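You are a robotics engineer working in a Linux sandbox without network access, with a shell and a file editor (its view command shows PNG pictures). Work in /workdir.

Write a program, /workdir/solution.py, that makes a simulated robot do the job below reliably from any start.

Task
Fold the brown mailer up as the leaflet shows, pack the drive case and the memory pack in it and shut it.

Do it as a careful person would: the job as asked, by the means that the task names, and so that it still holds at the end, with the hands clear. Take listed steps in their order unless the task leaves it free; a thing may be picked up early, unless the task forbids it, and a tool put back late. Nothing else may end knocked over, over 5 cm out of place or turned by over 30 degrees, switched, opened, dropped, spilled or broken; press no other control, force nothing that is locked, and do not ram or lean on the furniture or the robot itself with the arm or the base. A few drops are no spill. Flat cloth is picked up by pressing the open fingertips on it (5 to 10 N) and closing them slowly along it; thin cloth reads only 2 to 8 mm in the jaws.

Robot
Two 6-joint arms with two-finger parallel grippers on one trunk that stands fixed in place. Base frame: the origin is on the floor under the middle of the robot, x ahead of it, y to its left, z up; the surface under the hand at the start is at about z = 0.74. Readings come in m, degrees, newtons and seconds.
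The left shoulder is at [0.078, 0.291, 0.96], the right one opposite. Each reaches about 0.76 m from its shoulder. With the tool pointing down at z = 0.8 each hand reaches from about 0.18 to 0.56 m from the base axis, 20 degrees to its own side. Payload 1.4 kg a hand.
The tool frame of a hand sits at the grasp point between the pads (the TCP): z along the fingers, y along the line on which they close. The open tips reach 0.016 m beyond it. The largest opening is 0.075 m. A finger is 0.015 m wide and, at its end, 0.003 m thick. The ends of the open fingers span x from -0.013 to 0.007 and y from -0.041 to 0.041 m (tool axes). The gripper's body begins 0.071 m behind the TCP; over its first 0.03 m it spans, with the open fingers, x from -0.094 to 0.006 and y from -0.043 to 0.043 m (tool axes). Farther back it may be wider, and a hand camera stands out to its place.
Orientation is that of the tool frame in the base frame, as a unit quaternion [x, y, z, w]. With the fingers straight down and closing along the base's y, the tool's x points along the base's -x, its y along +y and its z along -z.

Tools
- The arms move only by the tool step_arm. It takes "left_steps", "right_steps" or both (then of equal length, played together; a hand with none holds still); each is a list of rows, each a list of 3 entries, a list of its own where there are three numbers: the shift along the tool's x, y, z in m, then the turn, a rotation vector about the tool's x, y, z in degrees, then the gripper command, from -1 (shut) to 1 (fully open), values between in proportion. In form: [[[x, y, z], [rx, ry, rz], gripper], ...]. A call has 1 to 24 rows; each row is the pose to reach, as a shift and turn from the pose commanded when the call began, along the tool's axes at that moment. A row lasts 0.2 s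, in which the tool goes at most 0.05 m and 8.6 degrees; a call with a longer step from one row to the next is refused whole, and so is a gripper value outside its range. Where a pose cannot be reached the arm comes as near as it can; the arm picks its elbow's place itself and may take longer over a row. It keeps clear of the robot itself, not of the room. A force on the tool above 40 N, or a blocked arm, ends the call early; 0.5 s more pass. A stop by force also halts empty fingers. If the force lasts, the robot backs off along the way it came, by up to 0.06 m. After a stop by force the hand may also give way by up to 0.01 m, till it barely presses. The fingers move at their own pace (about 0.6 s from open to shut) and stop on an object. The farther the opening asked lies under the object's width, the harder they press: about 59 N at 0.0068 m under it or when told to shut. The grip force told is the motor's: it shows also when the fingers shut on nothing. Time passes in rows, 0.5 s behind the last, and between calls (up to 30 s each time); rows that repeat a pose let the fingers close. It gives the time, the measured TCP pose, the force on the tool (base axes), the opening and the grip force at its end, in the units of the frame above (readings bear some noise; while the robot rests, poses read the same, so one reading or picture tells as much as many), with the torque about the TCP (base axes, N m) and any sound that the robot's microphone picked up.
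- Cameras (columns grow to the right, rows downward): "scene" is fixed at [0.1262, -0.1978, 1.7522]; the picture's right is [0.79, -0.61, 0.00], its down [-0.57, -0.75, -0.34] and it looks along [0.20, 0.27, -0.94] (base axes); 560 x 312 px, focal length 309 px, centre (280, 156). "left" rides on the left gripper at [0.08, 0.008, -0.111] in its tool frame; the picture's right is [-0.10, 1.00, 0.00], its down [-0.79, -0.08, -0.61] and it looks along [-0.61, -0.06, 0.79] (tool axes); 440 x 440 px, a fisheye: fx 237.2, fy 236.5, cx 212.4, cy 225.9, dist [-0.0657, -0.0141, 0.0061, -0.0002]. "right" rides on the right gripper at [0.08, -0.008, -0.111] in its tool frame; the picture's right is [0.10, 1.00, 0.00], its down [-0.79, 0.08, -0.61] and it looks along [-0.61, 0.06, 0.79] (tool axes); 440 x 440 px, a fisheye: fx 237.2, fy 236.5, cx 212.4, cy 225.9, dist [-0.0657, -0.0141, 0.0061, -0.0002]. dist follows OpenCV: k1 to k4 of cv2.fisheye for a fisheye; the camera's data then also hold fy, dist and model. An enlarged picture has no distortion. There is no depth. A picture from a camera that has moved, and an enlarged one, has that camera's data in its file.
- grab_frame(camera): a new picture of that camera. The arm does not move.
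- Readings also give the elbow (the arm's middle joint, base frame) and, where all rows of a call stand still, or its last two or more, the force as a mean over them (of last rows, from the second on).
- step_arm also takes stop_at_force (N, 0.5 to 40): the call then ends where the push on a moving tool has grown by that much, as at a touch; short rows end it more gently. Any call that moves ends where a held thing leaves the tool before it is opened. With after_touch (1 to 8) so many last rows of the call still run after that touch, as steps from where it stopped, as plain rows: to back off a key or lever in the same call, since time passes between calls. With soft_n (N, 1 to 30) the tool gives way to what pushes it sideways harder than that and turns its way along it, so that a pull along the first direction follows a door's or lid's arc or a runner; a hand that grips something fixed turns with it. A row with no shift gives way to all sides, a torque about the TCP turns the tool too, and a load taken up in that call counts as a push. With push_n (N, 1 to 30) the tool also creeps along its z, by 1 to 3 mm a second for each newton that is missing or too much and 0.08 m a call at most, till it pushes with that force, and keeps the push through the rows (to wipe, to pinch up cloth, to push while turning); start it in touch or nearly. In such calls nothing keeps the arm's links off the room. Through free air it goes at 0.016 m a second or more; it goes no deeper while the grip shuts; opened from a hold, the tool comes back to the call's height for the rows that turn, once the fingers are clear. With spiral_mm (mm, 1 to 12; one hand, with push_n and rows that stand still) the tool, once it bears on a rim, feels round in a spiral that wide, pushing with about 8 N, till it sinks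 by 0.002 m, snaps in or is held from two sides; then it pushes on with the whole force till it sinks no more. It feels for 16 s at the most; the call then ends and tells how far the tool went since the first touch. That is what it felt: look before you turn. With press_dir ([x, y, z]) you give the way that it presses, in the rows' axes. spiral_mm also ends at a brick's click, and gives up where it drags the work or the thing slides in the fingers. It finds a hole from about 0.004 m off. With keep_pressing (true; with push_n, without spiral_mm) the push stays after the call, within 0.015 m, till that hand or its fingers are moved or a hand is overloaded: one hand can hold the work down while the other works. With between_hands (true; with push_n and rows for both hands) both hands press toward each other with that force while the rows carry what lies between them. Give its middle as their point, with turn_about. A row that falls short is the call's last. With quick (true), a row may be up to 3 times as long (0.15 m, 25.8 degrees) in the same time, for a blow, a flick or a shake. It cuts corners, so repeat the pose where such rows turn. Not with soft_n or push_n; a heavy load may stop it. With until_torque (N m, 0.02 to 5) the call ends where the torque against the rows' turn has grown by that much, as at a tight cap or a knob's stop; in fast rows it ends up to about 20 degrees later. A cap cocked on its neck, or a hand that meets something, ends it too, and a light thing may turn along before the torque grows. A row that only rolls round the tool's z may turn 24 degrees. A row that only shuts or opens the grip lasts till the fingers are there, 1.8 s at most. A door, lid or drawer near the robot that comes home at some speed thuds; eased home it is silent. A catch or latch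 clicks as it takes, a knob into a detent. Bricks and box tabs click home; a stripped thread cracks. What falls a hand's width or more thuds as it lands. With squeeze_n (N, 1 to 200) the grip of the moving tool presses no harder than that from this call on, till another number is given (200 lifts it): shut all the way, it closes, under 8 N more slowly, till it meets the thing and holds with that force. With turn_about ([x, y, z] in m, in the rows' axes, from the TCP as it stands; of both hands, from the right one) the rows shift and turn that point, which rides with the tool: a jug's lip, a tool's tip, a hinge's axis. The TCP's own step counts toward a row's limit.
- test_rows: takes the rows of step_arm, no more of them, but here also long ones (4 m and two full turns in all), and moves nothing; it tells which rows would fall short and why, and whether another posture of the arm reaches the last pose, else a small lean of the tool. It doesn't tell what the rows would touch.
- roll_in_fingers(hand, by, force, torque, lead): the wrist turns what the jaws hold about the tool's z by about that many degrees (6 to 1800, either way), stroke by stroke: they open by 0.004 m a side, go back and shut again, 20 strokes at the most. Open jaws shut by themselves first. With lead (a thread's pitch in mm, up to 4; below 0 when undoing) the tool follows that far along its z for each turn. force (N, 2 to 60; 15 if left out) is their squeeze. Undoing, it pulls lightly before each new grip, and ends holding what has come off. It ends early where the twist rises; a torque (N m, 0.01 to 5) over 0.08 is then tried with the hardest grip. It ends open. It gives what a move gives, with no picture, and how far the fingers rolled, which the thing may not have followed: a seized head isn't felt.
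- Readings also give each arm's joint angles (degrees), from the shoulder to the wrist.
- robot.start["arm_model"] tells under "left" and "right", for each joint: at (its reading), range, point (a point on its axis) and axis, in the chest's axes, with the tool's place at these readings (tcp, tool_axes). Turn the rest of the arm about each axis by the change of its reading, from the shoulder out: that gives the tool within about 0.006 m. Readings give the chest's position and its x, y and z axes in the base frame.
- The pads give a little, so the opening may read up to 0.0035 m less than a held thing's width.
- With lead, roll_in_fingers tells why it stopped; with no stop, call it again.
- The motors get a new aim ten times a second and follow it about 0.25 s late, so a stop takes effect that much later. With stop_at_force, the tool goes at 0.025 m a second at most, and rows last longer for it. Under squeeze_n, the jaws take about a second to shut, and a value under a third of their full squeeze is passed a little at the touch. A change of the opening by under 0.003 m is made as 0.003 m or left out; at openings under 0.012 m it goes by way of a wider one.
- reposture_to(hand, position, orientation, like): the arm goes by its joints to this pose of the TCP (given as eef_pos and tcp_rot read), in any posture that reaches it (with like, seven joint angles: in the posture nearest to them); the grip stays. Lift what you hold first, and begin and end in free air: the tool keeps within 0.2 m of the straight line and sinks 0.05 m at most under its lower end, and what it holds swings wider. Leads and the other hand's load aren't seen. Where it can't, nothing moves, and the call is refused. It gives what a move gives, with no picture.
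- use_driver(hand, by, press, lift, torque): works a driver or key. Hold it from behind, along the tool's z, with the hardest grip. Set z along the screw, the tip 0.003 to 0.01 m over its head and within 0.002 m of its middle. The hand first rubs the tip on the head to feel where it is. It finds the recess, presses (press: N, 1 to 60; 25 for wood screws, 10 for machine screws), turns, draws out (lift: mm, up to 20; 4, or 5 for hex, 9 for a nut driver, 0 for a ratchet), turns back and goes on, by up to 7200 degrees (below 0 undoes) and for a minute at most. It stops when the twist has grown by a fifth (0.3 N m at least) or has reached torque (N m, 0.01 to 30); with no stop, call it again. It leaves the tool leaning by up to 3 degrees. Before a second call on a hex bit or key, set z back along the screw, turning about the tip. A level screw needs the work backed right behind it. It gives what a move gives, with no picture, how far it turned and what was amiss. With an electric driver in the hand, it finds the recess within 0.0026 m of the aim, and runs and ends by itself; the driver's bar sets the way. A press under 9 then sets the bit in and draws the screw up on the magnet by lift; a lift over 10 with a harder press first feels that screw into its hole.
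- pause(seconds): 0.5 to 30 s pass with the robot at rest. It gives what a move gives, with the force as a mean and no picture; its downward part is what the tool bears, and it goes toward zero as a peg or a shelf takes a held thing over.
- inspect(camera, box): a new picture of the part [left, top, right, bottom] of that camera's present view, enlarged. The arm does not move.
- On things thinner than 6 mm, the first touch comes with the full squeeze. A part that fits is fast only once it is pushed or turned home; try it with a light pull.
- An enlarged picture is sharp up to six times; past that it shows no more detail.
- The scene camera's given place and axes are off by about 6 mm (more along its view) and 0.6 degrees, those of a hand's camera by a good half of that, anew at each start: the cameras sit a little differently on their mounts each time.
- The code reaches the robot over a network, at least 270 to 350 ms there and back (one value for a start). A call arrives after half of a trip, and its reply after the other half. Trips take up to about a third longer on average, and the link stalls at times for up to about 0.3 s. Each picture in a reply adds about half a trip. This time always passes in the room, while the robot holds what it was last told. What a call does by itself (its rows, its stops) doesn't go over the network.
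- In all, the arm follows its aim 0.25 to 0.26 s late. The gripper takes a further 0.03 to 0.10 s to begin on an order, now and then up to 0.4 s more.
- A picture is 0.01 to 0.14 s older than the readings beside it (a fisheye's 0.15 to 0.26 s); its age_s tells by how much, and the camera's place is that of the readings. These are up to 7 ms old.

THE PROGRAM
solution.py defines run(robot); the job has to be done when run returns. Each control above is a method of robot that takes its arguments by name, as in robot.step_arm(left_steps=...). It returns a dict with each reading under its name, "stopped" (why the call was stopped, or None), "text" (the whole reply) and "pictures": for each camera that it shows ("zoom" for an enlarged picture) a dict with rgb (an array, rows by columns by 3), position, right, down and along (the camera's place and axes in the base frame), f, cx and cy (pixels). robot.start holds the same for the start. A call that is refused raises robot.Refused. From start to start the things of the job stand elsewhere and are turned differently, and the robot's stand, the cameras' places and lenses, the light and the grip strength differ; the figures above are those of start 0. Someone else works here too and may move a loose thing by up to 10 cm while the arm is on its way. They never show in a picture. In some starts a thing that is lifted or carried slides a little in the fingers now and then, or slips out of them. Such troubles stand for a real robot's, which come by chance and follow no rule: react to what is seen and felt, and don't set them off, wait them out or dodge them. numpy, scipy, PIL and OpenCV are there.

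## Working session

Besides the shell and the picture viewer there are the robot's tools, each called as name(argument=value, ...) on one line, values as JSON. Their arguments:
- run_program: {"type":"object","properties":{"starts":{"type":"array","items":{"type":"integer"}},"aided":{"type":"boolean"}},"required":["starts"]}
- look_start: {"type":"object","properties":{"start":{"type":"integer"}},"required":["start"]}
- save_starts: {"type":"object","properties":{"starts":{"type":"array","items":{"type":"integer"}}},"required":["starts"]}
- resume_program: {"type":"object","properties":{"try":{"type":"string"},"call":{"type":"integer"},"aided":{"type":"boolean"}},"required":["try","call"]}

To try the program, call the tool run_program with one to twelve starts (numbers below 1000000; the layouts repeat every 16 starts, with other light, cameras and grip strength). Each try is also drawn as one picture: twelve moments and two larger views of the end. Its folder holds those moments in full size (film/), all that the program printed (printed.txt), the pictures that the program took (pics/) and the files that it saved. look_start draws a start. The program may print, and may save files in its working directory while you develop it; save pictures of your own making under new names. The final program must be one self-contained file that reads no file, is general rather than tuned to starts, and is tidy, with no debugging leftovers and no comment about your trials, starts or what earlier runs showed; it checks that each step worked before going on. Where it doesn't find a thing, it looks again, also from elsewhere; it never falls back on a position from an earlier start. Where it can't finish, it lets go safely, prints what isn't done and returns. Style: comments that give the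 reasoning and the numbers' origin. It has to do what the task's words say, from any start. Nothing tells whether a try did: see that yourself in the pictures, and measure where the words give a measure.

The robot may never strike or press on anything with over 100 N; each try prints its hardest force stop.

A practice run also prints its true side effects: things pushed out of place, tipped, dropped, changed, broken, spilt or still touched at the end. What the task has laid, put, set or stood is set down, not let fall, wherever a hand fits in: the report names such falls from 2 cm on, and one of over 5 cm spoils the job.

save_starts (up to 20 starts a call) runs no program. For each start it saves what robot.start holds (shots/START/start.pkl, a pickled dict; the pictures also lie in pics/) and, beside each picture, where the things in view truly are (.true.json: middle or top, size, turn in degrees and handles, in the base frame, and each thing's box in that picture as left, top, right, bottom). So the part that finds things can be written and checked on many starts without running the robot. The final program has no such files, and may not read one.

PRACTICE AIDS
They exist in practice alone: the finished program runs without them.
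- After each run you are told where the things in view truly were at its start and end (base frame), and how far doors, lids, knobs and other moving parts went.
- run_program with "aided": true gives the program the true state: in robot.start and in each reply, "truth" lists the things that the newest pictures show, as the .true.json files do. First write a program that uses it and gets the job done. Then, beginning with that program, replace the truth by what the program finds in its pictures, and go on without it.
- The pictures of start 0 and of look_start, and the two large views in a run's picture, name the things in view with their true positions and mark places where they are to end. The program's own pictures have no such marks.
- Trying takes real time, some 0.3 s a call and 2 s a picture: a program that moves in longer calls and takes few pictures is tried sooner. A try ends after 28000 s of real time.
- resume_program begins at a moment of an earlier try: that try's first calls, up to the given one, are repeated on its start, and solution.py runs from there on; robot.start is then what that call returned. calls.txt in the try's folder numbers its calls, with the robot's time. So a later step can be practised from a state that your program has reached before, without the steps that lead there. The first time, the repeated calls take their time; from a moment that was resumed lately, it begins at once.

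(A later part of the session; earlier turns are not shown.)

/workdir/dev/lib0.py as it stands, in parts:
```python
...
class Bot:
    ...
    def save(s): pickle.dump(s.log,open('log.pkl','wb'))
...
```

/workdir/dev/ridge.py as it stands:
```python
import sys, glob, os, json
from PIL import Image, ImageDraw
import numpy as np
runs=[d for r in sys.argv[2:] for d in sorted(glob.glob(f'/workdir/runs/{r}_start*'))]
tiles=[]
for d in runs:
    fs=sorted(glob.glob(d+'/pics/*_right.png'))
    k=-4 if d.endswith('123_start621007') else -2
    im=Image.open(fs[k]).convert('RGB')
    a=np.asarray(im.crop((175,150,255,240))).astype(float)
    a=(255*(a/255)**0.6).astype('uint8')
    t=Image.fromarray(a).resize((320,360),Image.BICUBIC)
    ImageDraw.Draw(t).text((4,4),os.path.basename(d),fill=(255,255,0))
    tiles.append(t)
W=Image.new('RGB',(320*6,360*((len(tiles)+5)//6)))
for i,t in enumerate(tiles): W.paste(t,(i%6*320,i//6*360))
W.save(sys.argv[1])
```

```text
truly, at the start (base frame, m): brown mailer middle [0.383, -0.011, 0.741], turned -83.0 degrees; drive case middle [0.408, 0.301, 0.748], turned -161.0 degrees; brown mailer inside top [0.387, -0.011, 0.743], turned -83.0 degrees; memory pack middle [0.384, -0.375, 0.748], turned -52.0 degrees; brown mailer left front ear middle [0.286, 0.091, 0.741], turned to -0.0 degrees (shut 90.0, open 0.0); brown mailer left wall top middle [0.363, 0.145, 0.741], turned to 0.0 degrees (shut 90.0, open 0.0); brown mailer left outer wall middle [0.367, 0.112, 0.741], turned to -0.0 degrees (shut 90.0, open 0.0); brown mailer right inner wall middle [0.408, -0.201, 0.741], turned to 0.0 degrees (shut 90.0, open 0.0); brown mailer left inner wall middle [0.358, 0.178, 0.741], turned to 0.0 degrees (shut 90.0, open 0.0); brown mailer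 right wall top middle [0.404, -0.168, 0.741], turned to 0.0 degrees (shut 90.0, open 0.0); brown mailer right front ear middle [0.316, -0.135, 0.741], turned to -0.0 degrees (shut 90.0, open 0.0); brown mailer right outer wall middle [0.4, -0.134, 0.741], turned to -0.0 degrees (shut 90.0, open 0.0); brown mailer left back ear middle [0.451, 0.112, 0.741], turned to 0.0 degrees (shut 90.0, open 0.0); brown mailer front wall middle [0.3, -0.022, 0.741], turned to 0.0 degrees (shut 90.0, open 0.0); brown mailer right back ear middle [0.481, -0.113, 0.741], turned to 0.0 degrees (shut 90.0, open 0.0); brown mailer back wall middle [0.467, 0.0, 0.741], turned to -0.0 degrees (shut 90.0, open 0.0)
truly, at the end (base frame, m): brown mailer middle [0.432, -0.001, 0.741], turned -90.0 degrees; brown mailer right wall top middle [0.432, -0.091, 0.802], turned to 91.6 degrees (shut 90.0, open 0.0); brown mailer right outer wall middle [0.432, -0.095, 0.772], turned to 89.6 degrees (shut 90.0, open 0.0); brown mailer right lid wing middle [0.433, -0.083, 0.778], turned to 90.1 degrees (shut 90.0, open 0.0); brown mailer right inner wall middle [0.432, -0.087, 0.772], turned to 87.7 degrees (shut 90.0, open 0.0); brown mailer left wall top middle [0.432, 0.089, 0.802], turned to 93.6 degrees (shut 90.0, open 0.0); brown mailer left outer wall middle [0.432, 0.093, 0.772], turned to 89.6 degrees (shut 90.0, open 0.0); brown mailer left inner wall middle [0.432, 0.085, 0.772], turned to 85.7 degrees (shut 90.0, open 0.0); brown mailer left lid wing middle [0.433, 0.081, 0.778], turned to 91.1 degrees (shut 90.0, open 0.0); brown mailer lid middle [0.432, -0.001, 0.8], turned to 91.3 degrees (shut 90.0, open 0.0); brown mailer back wall middle [0.485, -0.001, 0.772], turned to 91.2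 degrees (shut 90.0, open 0.0); brown mailer tuck flap middle [0.381, -0.001, 0.771], turned to 88.3 degrees (shut 90.0, open 0.0); brown mailer front wall middle [0.378, -0.001, 0.772], turned to 89.2 degrees (shut 90.0, open 0.0); mailer leaflet middle [0.761, -0.103, 0.873], turned -91.0 degrees
truly, parts that move: brown mailer left front ear turns from 90 (shut) to 0 (open) degrees: -0 at the start, -22.4 to 142.5 on the way, 89.5 at the end; brown mailer left wall top turns from 90 (shut) to 0 (open) degrees: 0 at the start, 0 to 98 on the way, 93.6 at the end; brown mailer left outer wall turns from 90 (shut) to 0 (open) degrees: -0 at the start, -0.1 to 90.4 on the way, 89.6 at the end; brown mailer right inner wall turns from 90 (shut) to 0 (open) degrees: 0 at the start, 0 to 104.8 on the way, 87.7 at the end; brown mailer left inner wall turns from 90 (shut) to 0 (open) degrees: 0 at the start, 0 to 108.3 on the way, 85.7 at the end; brown mailer right wall top turns from 90 (shut) to 0 (open) degrees: 0 at the start, 0 to 98.6 on the way, 91.6 at the end; brown mailer right front ear turns from 90 (shut) to 0 (open) degrees: -0 at the start, -22.4 to 141.4 on the way, 89.5 at the end; brown mailer right outer wall turns from 90 (shut) to 0 (open) degrees: -0 at the start, -0 to 90.4 on the way, 89.6 at the end
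The mailer is folded, packed and shut.

start 748996: the program ran to its end; ended at 962 s after 480 calls; force stops 0; side effects: none; picture: runs/125_start748996/film.png
truly, at the start (base frame, m): brown mailer middle [0.452, -0.068, 0.741], turned -100.0 degrees; drive case middle [0.388, 0.338, 0.748], turned 136.0 degrees; brown mailer inside top [0.456, -0.069, 0.743], turned -100.0 degrees; memory pack middle [0.543, -0.32, 0.748], turned -102.0 degrees; brown mailer left front ear middle [0.39, 0.058, 0.741], turned to -0.0 degrees (shut 90.0, open 0.0); brown mailer left wall top middle [0.48, 0.087, 0.741], turned to 0.0 degrees (shut 90.0, open 0.0); brown mailer left inner wall middle [0.486, 0.12, 0.741], turned to 0.0 degrees (shut 90.0, open 0.0); brown mailer left outer wall middle [0.474, 0.054, 0.741], turned to -0.0 degrees (shut 90.0, open 0.0); brown mailer front wall middle [0.369, -0.053, 0.741], turned to 0.0 degrees (shut 90.0, open 0.0); brown mailer left back ear middle [0.554, 0.029, 0.741], turned to 0.0 degrees (shut 90.0, open 0.0); brown mailer right inner wall middle [0.418, -0.256, 0.741], turned to 0.0 degrees (shut 90.0, open 0.0); brown mailer right front ear middle [0.35, -0.166, 0.741], turned to -0.0 degrees (shut 90.0, open 0.0); brown mailer back wall middle [0.535, -0.083, 0.741], turned to -0.0 degrees (shut 90.0, open 0.0); brown mailer right wall top middle [0.424, -0.224, 0.741], turned to 0.0 degrees (shut 90.0, open 0.0); brown mailer right outer wall middle [0.43, -0.19, 0.741], turned to -0.0 degrees (shut 90.0, open 0.0); brown mailer left lid wing middle [0.635, 0.005, 0.741], turned to 0.0 degrees (shut 90.0, open 0.0)
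truly, at the end (base frame, m): brown mailer right wall top middle [0.438, -0.094, 0.802], turned to 91.8 degrees (shut 90.0, open 0.0); brown mailer right outer wall middle [0.438, -0.098, 0.772], turned to 89.6 degrees (shut 90.0, open 0.0); brown mailer right lid wing middle [0.438, -0.086, 0.778], turned to 89.8 degrees (shut 90.0, open 0.0); brown mailer left wall top middle [0.431, 0.086, 0.802], turned to 93.6 degrees (shut 90.0, open 0.0); brown mailer left outer wall middle [0.431, 0.089, 0.772], turned to 89.6 degrees (shut 90.0, open 0.0); brown mailer left inner wall middle [0.431, 0.082, 0.772], turned to 85.7 degrees (shut 90.0, open 0.0); brown mailer left lid wing middle [0.432, 0.078, 0.778], turned to 90.1 degrees (shut 90.0, open 0.0); brown mailer lid middle [0.435, -0.004, 0.8], turned to 91.3 degrees (shut 90.0, open 0.0); brown mailer back wall middle [0.488, -0.002, 0.772], turned to 91.2 degrees (shut 90.0, open 0.0); brown mailer tuck flap middle [0.383, -0.006, 0.771], turned to 88.3 degrees (shut 90.0, open 0.0); brown mailer front wall middle [0.38, -0.006, 0.772], turned to 89.2 degrees (shut 90.0, open 0.0); mailer leaflet middle [0.822, 0.072, 0.873], turned -82.0 degrees
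truly, parts that move: brown mailer left front ear turns from 90 (shut) to 0 (open) degrees: -0 at the start, -21.8 to 141.2 on the way, 89.5 at the end; brown mailer left wall top turns from 90 (shut) to 0 (open) degrees: 0 at the start, 0 to 98.8 on the way, 93.6 at the end; brown mailer left inner wall turns from 90 (shut) to 0 (open) degrees: 0 at the start, 0 to 107.8 on the way, 85.7 at the end; brown mailer left outer wall turns from 90 (shut) to 0 (open) degrees: -0 at the start, -0.1 to 90.4 on the way, 89.6 at the end; brown mailer front wall turns from 90 (shut) to 0 (open) degrees: 0 at the start, 0 to 144.2 on the way, 89.2 at the end; brown mailer left back ear turns from 90 (shut) to 0 (open) degrees: 0 at the start, -22.9 to 141.4 on the way, 89.5 at the end; brown mailer right inner wall turns from 90 (shut) to 0 (open) degrees: 0 at the start, 0 to 111.4 on the way, 87.5 at the end; brown mailer right front ear turns from 90 (shut) to 0 (open) degrees: -0 at the start, -21.8 to 141.6 on the way, 89.5 at the end
The mailer is folded, packed and shut.

start 756005: the program ran to its end; ended at 998 s after 497 calls; force stops 0; side effects: none; picture: runs/125_start756005/film.png
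truly, at the start (base frame, m): brown mailer middle [0.444, -0.136, 0.741], turned -117.0 degrees; drive case middle [0.498, 0.332, 0.748], turned -114.0 degrees; brown mailer inside top [0.448, -0.137, 0.743], turned -117.0 degrees; memory pack middle [0.502, -0.405, 0.748], turned 39.0 degrees; brown mailer right inner wall middle [0.356, -0.305, 0.741], turned to 0.0 degrees (shut 90.0, open 0.0); brown mailer right wall top middle [0.371, -0.276, 0.741], turned to 0.0 degrees (shut 90.0, open 0.0); brown mailer right outer wall middle [0.387, -0.246, 0.741], turned to -0.0 degrees (shut 90.0, open 0.0); brown mailer right front ear middle [0.318, -0.198, 0.741], turned to -0.0 degrees (shut 90.0, open 0.0); brown mailer right back ear middle [0.465, -0.275, 0.741], turned to 0.0 degrees (shut 90.0, open 0.0); brown mailer right lid wing middle [0.545, -0.306, 0.741], turned to 0.0 degrees (shut 90.0, open 0.0)
truly, at the end (base frame, m): brown mailer right wall top middle [0.438, -0.096, 0.802], turned to 91.7 degrees (shut 90.0, open 0.0); brown mailer right outer wall middle [0.438, -0.099, 0.772], turned to 89.6 degrees (shut 90.0, open 0.0); brown mailer right lid wing middle [0.438, -0.087, 0.778], turned to 90.2 degrees (shut 90.0, open 0.0); brown mailer left wall top middle [0.434, 0.085, 0.802], turned to 93.6 degrees (shut 90.0, open 0.0); brown mailer left outer wall middle [0.434, 0.088, 0.772], turned to 89.6 degrees (shut 90.0, open 0.0); brown mailer left inner wall middle [0.434, 0.081, 0.772], turned to 85.7 degrees (shut 90.0, open 0.0); brown mailer lid middle [0.436, -0.006, 0.8], turned to 91.3 degrees (shut 90.0, open 0.0); brown mailer back wall middle [0.489, -0.005, 0.772], turned to 91.2 degrees (shut 90.0, open 0.0); brown mailer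 tuck flap middle [0.385, -0.007, 0.771], turned to 88.3 degrees (shut 90.0, open 0.0); brown mailer front wall middle [0.382, -0.007, 0.772], turned to 89.2 degrees (shut 90.0, open 0.0); mailer leaflet middle [0.874, -0.073, 0.873], turned -87.0 degrees
truly, parts that move: brown mailer right inner wall turns from 90 (shut) to 0 (open) degrees: 0 at the start, 0 to 106.3 on the way, 87.6 at the end; brown mailer right wall top turns from 90 (shut) to 0 (open) degrees: 0 at the start, 0 to 99.9 on the way, 91.7 at the end; brown mailer right outer wall turns from 90 (shut) to 0 (open) degrees: -0 at the start, -0 to 90.4 on the way, 89.6 at the end; brown mailer right front ear turns from 90 (shut) to 0 (open) degrees: -0 at the start, -24.1 to 140 on the way, 89.8 at the end; brown mailer right back ear turns from 90 (shut) to 0 (open) degrees: 0 at the start, -20.4 to 136.9 on the way, 89.5 at the end; brown mailer right lid wing turns from 90 (shut) to 0 (open) degrees: 0 at the start, 0 to 152.5 on the way, 90.2 at the end; brown mailer front wall turns from 90 (shut) to 0 (open) degrees: 0 at the start, 0 to 145.1 on the way, 89.2 at the end; brown mailer back wall turns from 90 (shut) to 0 (open) degrees: -0 at the start, -0.1 to 145.1 on the way, 91.2 at the end
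Trouble in packing the memory pack: stopped in row 15 (right hand): the held thing left the tool; the commanded pose is now the measured one.
The mailer is folded, packed and shut.

start 763014: the program ran to its end; ended at 947 s after 469 calls; force stops 0; side effects: none; picture: runs/125_start763014/film.png
truly, at the start (base frame, m): brown mailer middle [0.401, -0.096, 0.741], turned -101.0 degrees; drive case middle [0.413, 0.238, 0.748], turned 92.0 degrees; brown mailer inside top [0.405, -0.097, 0.743], turned -101.0 degrees; memory pack middle [0.429, -0.375, 0.748], turned -172.0 degrees; brown mailer left front ear middle [0.34, 0.031, 0.741], turned to -0.0 degrees (shut 90.0, open 0.0); brown mailer front wall middle [0.318, -0.081, 0.741], turned to 0.0 degrees (shut 90.0, open 0.0); brown mailer left wall top middle [0.43, 0.059, 0.741], turned to 0.0 degrees (shut 90.0, open 0.0); brown mailer left outer wall middle [0.424, 0.026, 0.741], turned to -0.0 degrees (shut 90.0, open 0.0); brown mailer left inner wall middle [0.436, 0.092, 0.741], turned to 0.0 degrees (shut 90.0, open 0.0); brown mailer left back ear middle [0.504, 0.0, 0.741], turned to 0.0 degrees (shut 90.0, open 0.0); brown mailer right inner wall middle [0.366, -0.284, 0.741], turned to 0.0 degrees (shut 90.0, open 0.0); brown mailer right front ear middle [0.298, -0.193, 0.741], turned to -0.0 degrees (shut 90.0, open 0.0); brown mailer back wall middle [0.484, -0.112, 0.741], turned to -0.0 degrees (shut 90.0, open 0.0); brown mailer right wall top middle [0.372, -0.251, 0.741], turned to 0.0 degrees (shut 90.0, open 0.0); brown mailer right outer wall middle [0.378, -0.218, 0.741], turned to -0.0 degrees (shut 90.0, open 0.0); yellow plug middle [0.566, -0.808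, 0.745], turned -92.0 degrees
truly, at the end (base frame, m): brown mailer right wall top middle [0.431, -0.088, 0.802], turned to 91.7 degrees (shut 90.0, open 0.0); brown mailer right outer wall middle [0.431, -0.091, 0.772], turned to 89.5 degrees (shut 90.0, open 0.0); brown mailer right lid wing middle [0.431, -0.08, 0.778], turned to 89.2 degrees (shut 90.0, open 0.0); brown mailer left wall top middle [0.424, 0.092, 0.802], turned to 93.6 degrees (shut 90.0, open 0.0); brown mailer left outer wall middle [0.424, 0.096, 0.772], turned to 89.6 degrees (shut 90.0, open 0.0); brown mailer left inner wall middle [0.425, 0.089, 0.772], turned to 85.7 degrees (shut 90.0, open 0.0); brown mailer left lid wing middle [0.426, 0.085, 0.778], turned to 89.0 degrees (shut 90.0, open 0.0); brown mailer lid middle [0.428, 0.002, 0.8], turned to 91.3 degrees (shut 90.0, open 0.0); brown mailer back wall middle [0.481, 0.004, 0.772], turned to 91.2 degrees (shut 90.0, open 0.0); brown mailer tuck flap middle [0.376, 0.0, 0.771], turned to 88.3 degrees (shut 90.0, open 0.0); brown mailer front wall middle [0.373, 0.0, 0.772], turned to 89.2 degrees (shut 90.0, open 0.0); mailer leaflet middle [0.797, -0.062, 0.873], turned -91.0 degrees
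truly, parts that move: brown mailer left front ear turns from 90 (shut) to 0 (open) degrees: -0 at the start, -18.4 to 141.4 on the way, 89.5 at the end; brown mailer front wall turns from 90 (shut) to 0 (open) degrees: 0 at the start, 0 to 143 on the way, 89.2 at the end; brown mailer left wall top turns from 90 (shut) to 0 (open) degrees: 0 at the start, 0 to 97.4 on the way, 93.6 at the end; brown mailer left outer wall turns from 90 (shut) to 0 (open) degrees: -0 at the start, -0.1 to 90.5 on the way, 89.6 at the end; brown mailer left inner wall turns from 90 (shut) to 0 (open) degrees: 0 at the start, 0 to 108.7 on the way, 85.7 at the end; brown mailer left back ear turns from 90 (shut) to 0 (open) degrees: 0 at the start, -23.6 to 139.4 on the way, 89.5 at the end; brown mailer right inner wall turns from 90 (shut) to 0 (open) degrees: 0 at the start, 0 to 105.8 on the way, 87.6 at the end; brown mailer right front ear turns from 90 (shut) to 0 (open) degrees: -0 at the start, -18.4 to 139.4 on the way, 89.5 at the end
The mailer is folded, packed and shut.

start 770008: the program ran to its end; ended at 935 s after 471 calls; force stops 0; side effects: none; picture: runs/125_start770008/film.png
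truly, at the start (base frame, m): brown mailer middle [0.458, -0.07, 0.741], turned -81.0 degrees; drive case middle [0.533, 0.308, 0.748], turned 57.0 degrees; brown mailer inside top [0.462, -0.069, 0.743], turned -81.0 degrees; memory pack middle [0.542, -0.396, 0.748], turned 146.0 degrees; brown mailer left front ear middle [0.358, 0.029, 0.741], turned to -0.0 degrees (shut 90.0, open 0.0); brown mailer left inner wall middle [0.427, 0.119, 0.741], turned to 0.0 degrees (shut 90.0, open 0.0); brown mailer left wall top middle [0.433, 0.086, 0.741], turned to 0.0 degrees (shut 90.0, open 0.0); brown mailer left outer wall middle [0.438, 0.052, 0.741], turned to -0.0 degrees (shut 90.0, open 0.0); brown mailer front wall middle [0.375, -0.083, 0.741], turned to 0.0 degrees (shut 90.0, open 0.0); brown mailer left back ear middle [0.522, 0.056, 0.741], turned to 0.0 degrees (shut 90.0, open 0.0); brown mailer back wall middle [0.542, -0.056, 0.741], turned to -0.0 degrees (shut 90.0, open 0.0); brown mailer left lid wing middle [0.607, 0.06, 0.741], turned to 0.0 degrees (shut 90.0, open 0.0); brown mailer right front ear middle [0.394, -0.196, 0.741], turned to -0.0 degrees (shut 90.0, open 0.0); brown mailer right inner wall middle [0.489, -0.258, 0.741], turned to 0.0 degrees (shut 90.0, open 0.0); brown mailer right outer wall middle [0.478, -0.192, 0.741], turned to -0.0 degrees (shut 90.0, open 0.0); brown mailer lid middle [0.623, -0.043, 0.741], turned to -0.0 degrees (shut 90.0, open 0.0)
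truly, at the end (base frame, m): brown mailer right wall top middle [0.423, -0.085, 0.802], turned to 91.3 degrees (shut 90.0, open 0.0); brown mailer right outer wall middle [0.423, -0.088, 0.772], turned to 89.5 degrees (shut 90.0, open 0.0); brown mailer right lid wing middle [0.424, -0.076, 0.778], turned to 91.1 degrees (shut 90.0, open 0.0); brown mailer left wall top middle [0.423, 0.096, 0.802], turned to 92.8 degrees (shut 90.0, open 0.0); brown mailer left outer wall middle [0.423, 0.099, 0.772], turned to 89.6 degrees (shut 90.0, open 0.0); brown mailer left inner wall middle [0.423, 0.092, 0.772], turned to 86.5 degrees (shut 90.0, open 0.0); brown mailer left lid wing middle [0.424, 0.088, 0.778], turned to 90.3 degrees (shut 90.0, open 0.0); brown mailer lid middle [0.423, 0.006, 0.8], turned to 91.3 degrees (shut 90.0, open 0.0); brown mailer back wall middle [0.476, 0.006, 0.772], turned to 91.2 degrees (shut 90.0, open 0.0); brown mailer tuck flap middle [0.372, 0.005, 0.771], turned to 88.3 degrees (shut 90.0, open 0.0); brown mailer front wall middle [0.369, 0.005, 0.772], turned to 89.2 degrees (shut 90.0, open 0.0); mailer leaflet middle [0.9, -0.077, 0.873], turned -94.0 degrees
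truly, parts that move: brown mailer left front ear turns from 90 (shut) to 0 (open) degrees: -0 at the start, -23.5 to 140 on the way, 89.5 at the end; brown mailer left inner wall turns from 90 (shut) to 0 (open) degrees: 0 at the start, 0 to 111.3 on the way, 86.5 at the end; brown mailer left wall top turns from 90 (shut) to 0 (open) degrees: 0 at the start, 0 to 94 on the way, 92.8 at the end; brown mailer left outer wall turns from 90 (shut) to 0 (open) degrees: -0 at the start, -0.1 to 90.5 on the way, 89.6 at the end; brown mailer front wall turns from 90 (shut) to 0 (open) degrees: 0 at the start, 0 to 144.8 on the way, 89.2 at the end; brown mailer left back ear turns from 90 (shut) to 0 (open) degrees: 0 at the start, -16.8 to 140 on the way, 89.5 at the end; brown mailer back wall turns from 90 (shut) to 0 (open) degrees: -0 at the start, -0.1 to 143.7 on the way, 91.2 at the end; brown mailer left lid wing turns from 90 (shut) to 0 (open) degrees: 0 at the start, 0 to 152.2 on the way, 90.3 at the end
The mailer is folded, packed and shut.

start 777020: the program ran to its end; ended at 1002 s after 485 calls; force stops 0; side effects: none; picture: runs/125_start777020/film.png
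truly, at the start (base frame, m): brown mailer middle [0.459, -0.015, 0.741], turned -79.0 degrees; drive case middle [0.56, 0.254, 0.748], turned -172.0 degrees; brown mailer inside top [0.462, -0.014, 0.743], turned -79.0 degrees; memory pack middle [0.519, -0.3, 0.748], turned -61.0 degrees; brown mailer right front ear middle [0.398, -0.142, 0.741], turned to -0.0 degrees (shut 90.0, open 0.0); brown mailer right inner wall middle [0.495, -0.202, 0.741], turned to 0.0 degrees (shut 90.0, open 0.0); brown mailer right wall top middle [0.488, -0.17, 0.741], turned to 0.0 degrees (shut 90.0, open 0.0); brown mailer right outer wall middle [0.482, -0.137, 0.741], turned to -0.0 degrees (shut 90.0, open 0.0); brown mailer front wall middle [0.376, -0.031, 0.741], turned to 0.0 degrees (shut 90.0, open 0.0); brown mailer right back ear middle [0.562, -0.111, 0.741], turned to 0.0 degrees (shut 90.0, open 0.0); brown mailer back wall middle [0.542, 0.001, 0.741], turned to -0.0 degrees (shut 90.0, open 0.0); brown mailer left front ear middle [0.355, 0.081, 0.741], turned to -0.0 degrees (shut 90.0, open 0.0); brown mailer right lid wing middle [0.643, -0.086, 0.741], turned to 0.0 degrees (shut 90.0, open 0.0); brown mailer left outer wall middle [0.435, 0.107, 0.741], turned to -0.0 degrees (shut 90.0, open 0.0); brown mailer lid middle [0.623, 0.017, 0.741], turned to -0.0 degrees (shut 90.0, open 0.0); brown mailer left inner wall middle [0.422, 0.173, 0.741], turned to 0.0 degrees (shut 90.0, open 0.0)
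truly, at the end (base frame, m): brown mailer middle [0.433, -0.001, 0.741], turned -87.0 degrees; brown mailer right wall top middle [0.437, -0.091, 0.802], turned to 91.7 degrees (shut 90.0, open 0.0); brown mailer right outer wall middle [0.438, -0.095, 0.772], turned to 89.5 degrees (shut 90.0, open 0.0); brown mailer right lid wing middle [0.438, -0.083, 0.778], turned to 89.0 degrees (shut 90.0, open 0.0); brown mailer right inner wall middle [0.437, -0.088, 0.772], turned to 87.6 degrees (shut 90.0, open 0.0); brown mailer left wall top middle [0.428, 0.089, 0.802], turned to 93.6 degrees (shut 90.0, open 0.0); brown mailer left outer wall middle [0.428, 0.092, 0.772], turned to 89.6 degrees (shut 90.0, open 0.0); brown mailer left inner wall middle [0.429, 0.085, 0.772], turned to 85.7 degrees (shut 90.0, open 0.0); brown mailer left lid wing middle [0.43, 0.081, 0.778], turned to 89.4 degrees (shut 90.0, open 0.0); brown mailer lid middle [0.433, -0.001, 0.8], turned to 91.3 degrees (shut 90.0, open 0.0); brown mailer back wall middle [0.486, 0.001, 0.772], turned to 91.2 degrees (shut 90.0, open 0.0); brown mailer tuck flap middle [0.382, -0.004, 0.771], turned to 88.3 degrees (shut 90.0, open 0.0); brown mailer front wall middle [0.379, -0.004, 0.772], turned to 89.2 degrees (shut 90.0, open 0.0); mailer leaflet middle [0.886, -0.057, 0.873], turned -90.0 degrees
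truly, parts that move: brown mailer right front ear turns from 90 (shut) to 0 (open) degrees: -0 at the start, -23.1 to 141.7 on the way, 89.5 at the end; brown mailer right inner wall turns from 90 (shut) to 0 (open) degrees: 0 at the start, 0 to 109 on the way, 87.6 at the end; brown mailer right wall top turns from 90 (shut) to 0 (open) degrees: 0 at the start, 0 to 99 on the way, 91.7 at the end; brown mailer right outer wall turns from 90 (shut) to 0 (open) degrees: -0 at the start, -0 to 90.4 on the way, 89.5 at the end; brown mailer front wall turns from 90 (shut) to 0 (open) degrees: 0 at the start, 0 to 144.8 on the way, 89.2 at the end; brown mailer right back ear turns from 90 (shut) to 0 (open) degrees: 0 at the start, -19.4 to 144.2 on the way, 89.5 at the end; brown mailer back wall turns from 90 (shut) to 0 (open) degrees: -0 at the start, -0.1 to 144.7 on the way, 91.2 at the end; brown mailer left front ear turns from 90 (shut) to 0 (open) degrees: -0 at the start, -23.1 to 141.9 on the way, 89.5 at the end
The mailer is folded, packed and shut.
```

```bash
cd /workdir && python3 dev/ridge.py /tmp/a.png 125 && python3 dev/packed.py 125 /tmp/p125.png
```

```text
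(no output)
```

View /tmp/a.png

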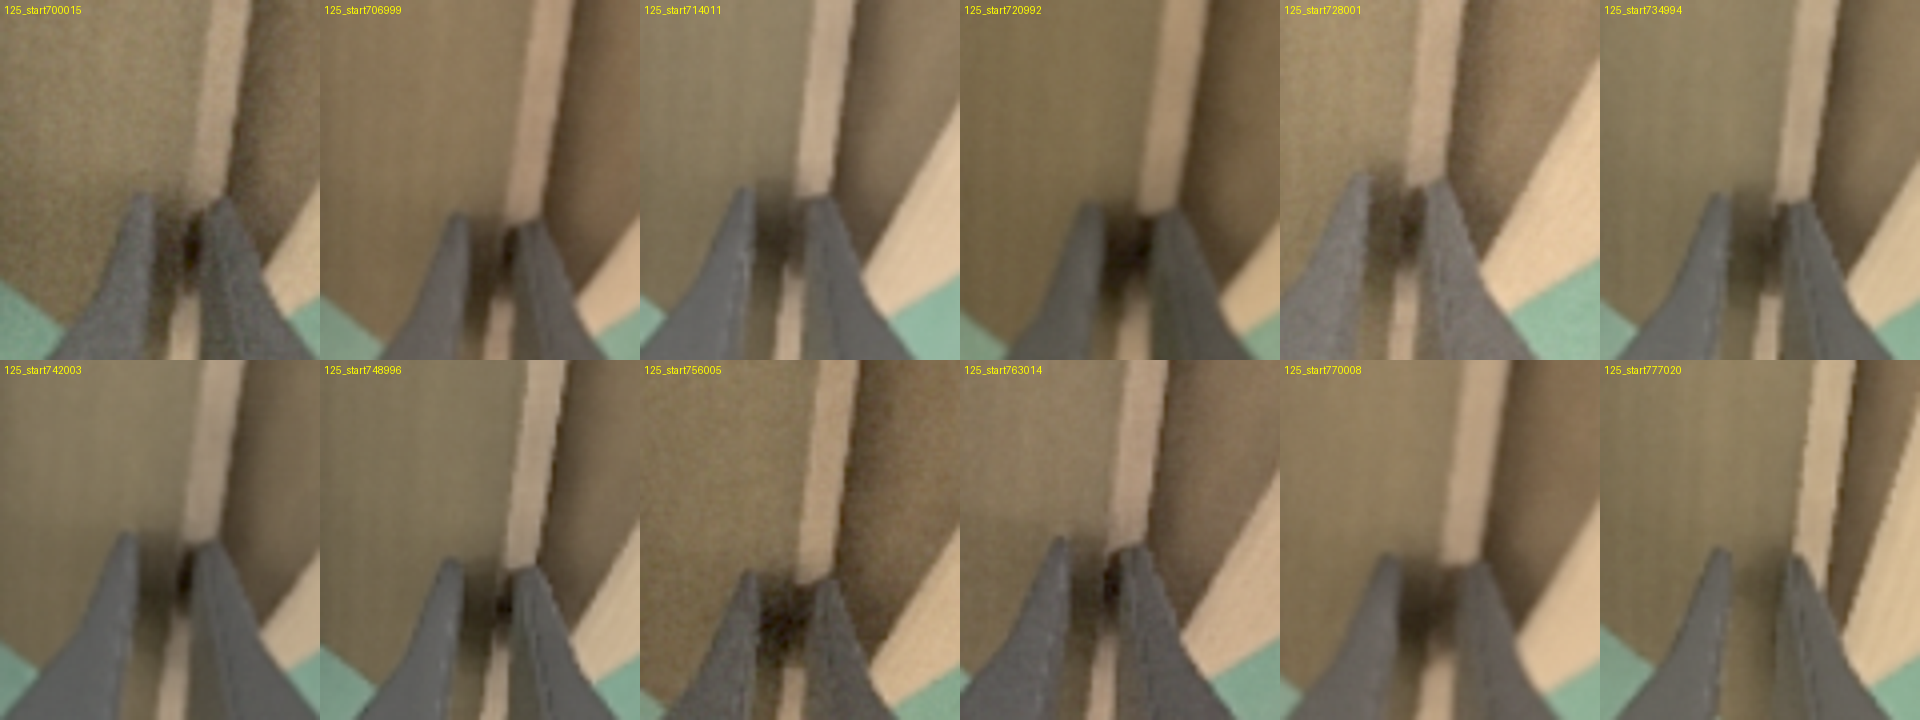

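View /tmp/p125.png

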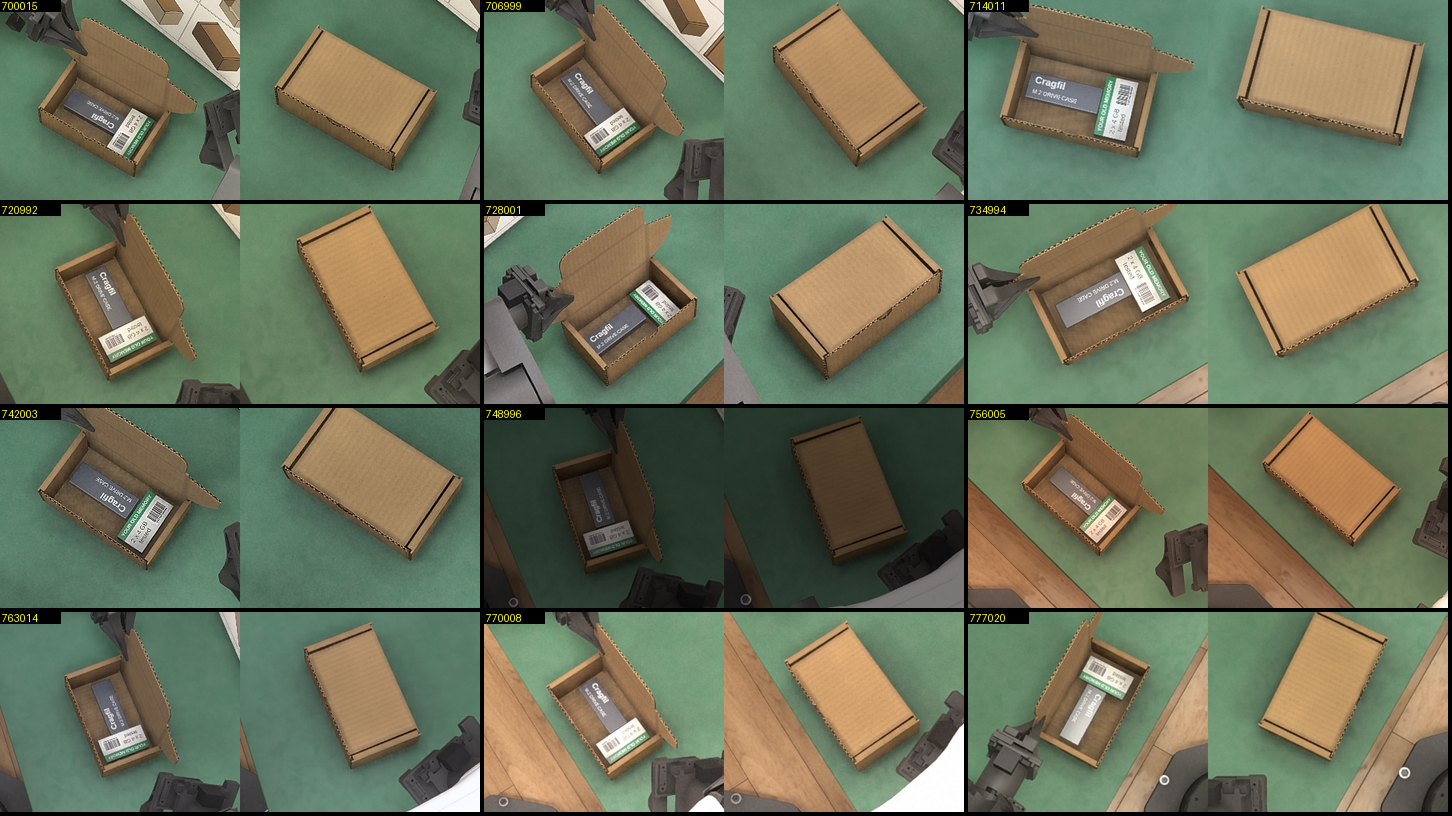

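```bash
cd /workdir && python3 - <<'EOF'
from PIL import Image, ImageDraw
import glob,os
def sets(d,n):
    zs=sorted(glob.glob(d+'/pics/*_zoom.png'))[-n:]
    out=[]
    for z in zs:
        k=int(os.path.basename(z)[:3])
        out.append([z,f'{d}/pics/{k+1:03d}_left.png',f'{d}/pics/{k+2:03d}_right.png'])
    return out
rows=sets('/workdir/runs/125_start777020',4)[:3]
W=Image.new('RGB',(1650,1650))
for r,row in enumerate(rows):
    for c,f in enumerate(row):
        im=Image.open(f).convert('RGB'); s=550/max(im.size)
        im=im.resize((int(im.size[0]*s),int(im.size[1]*s)),Image.BICUBIC)
        ImageDraw.Draw(im).text((4,4),os.path.basename(f),fill=(255,255,0))
        W.paste(im,(c*550,r*550))
W.save('/tmp/a.png')
EOF
tail -62 runs/125_start777020/calls.txt | tr '\n' ';'
```

```text
424 877.9 s step_arm;425 879.8 s step_arm;426 881.5 s step_arm;427 883.0 s step_arm;428 885.1 s step_arm;429 886.4 s step_arm;430 893.3 s pause;431 897.0 s step_arm;432 897.4 s inspect;433 897.9 s grab_frame;434 898.5 s grab_frame;435 903.6 s step_arm;436 904.7 s step_arm;437 907.4 s step_arm;438 909.1 s step_arm;439 910.8 s step_arm;440 912.3 s step_arm;441 913.9 s step_arm;442 914.9 s step_arm;443 921.8 s pause;444 926.1 s step_arm;445 926.5 s inspect;446 927.1 s grab_frame;447 927.6 s grab_frame;448 933.8 s step_arm;449 935.5 s step_arm;450 937.3 s step_arm;451 939.0 s step_arm;452 941.2 s step_arm;453 942.9 s step_arm;454 944.6 s step_arm;455 946.9 s step_arm;456 948.2 s step_arm;457 950.1 s step_arm;458 951.2 s step_arm;459 952.3 s step_arm;460 953.4 s step_arm;461 954.4 s step_arm;462 955.5 s step_arm;463 956.6 s step_arm;464 957.6 s step_arm;465 959.0 s step_arm;466 959.4 s inspect;467 959.9 s grab_frame;468 960.5 s grab_frame;469 962.9 s step_arm;470 964.3 s step_arm;471 966.1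 s step_arm;472 967.5 s step_arm;473 968.8 s step_arm;474 970.1 s step_arm;475 971.4 s step_arm;476 972.7 s step_arm;477 981.6 s pause;478 984.7 s step_arm;479 986.5 s step_arm;480 989.6 s step_arm;481 994.0 s step_arm;482 999.9 s pause;483 1000.3 s inspect;484 1000.8 s grab_frame;485 1001.4 s grab_frame;
```

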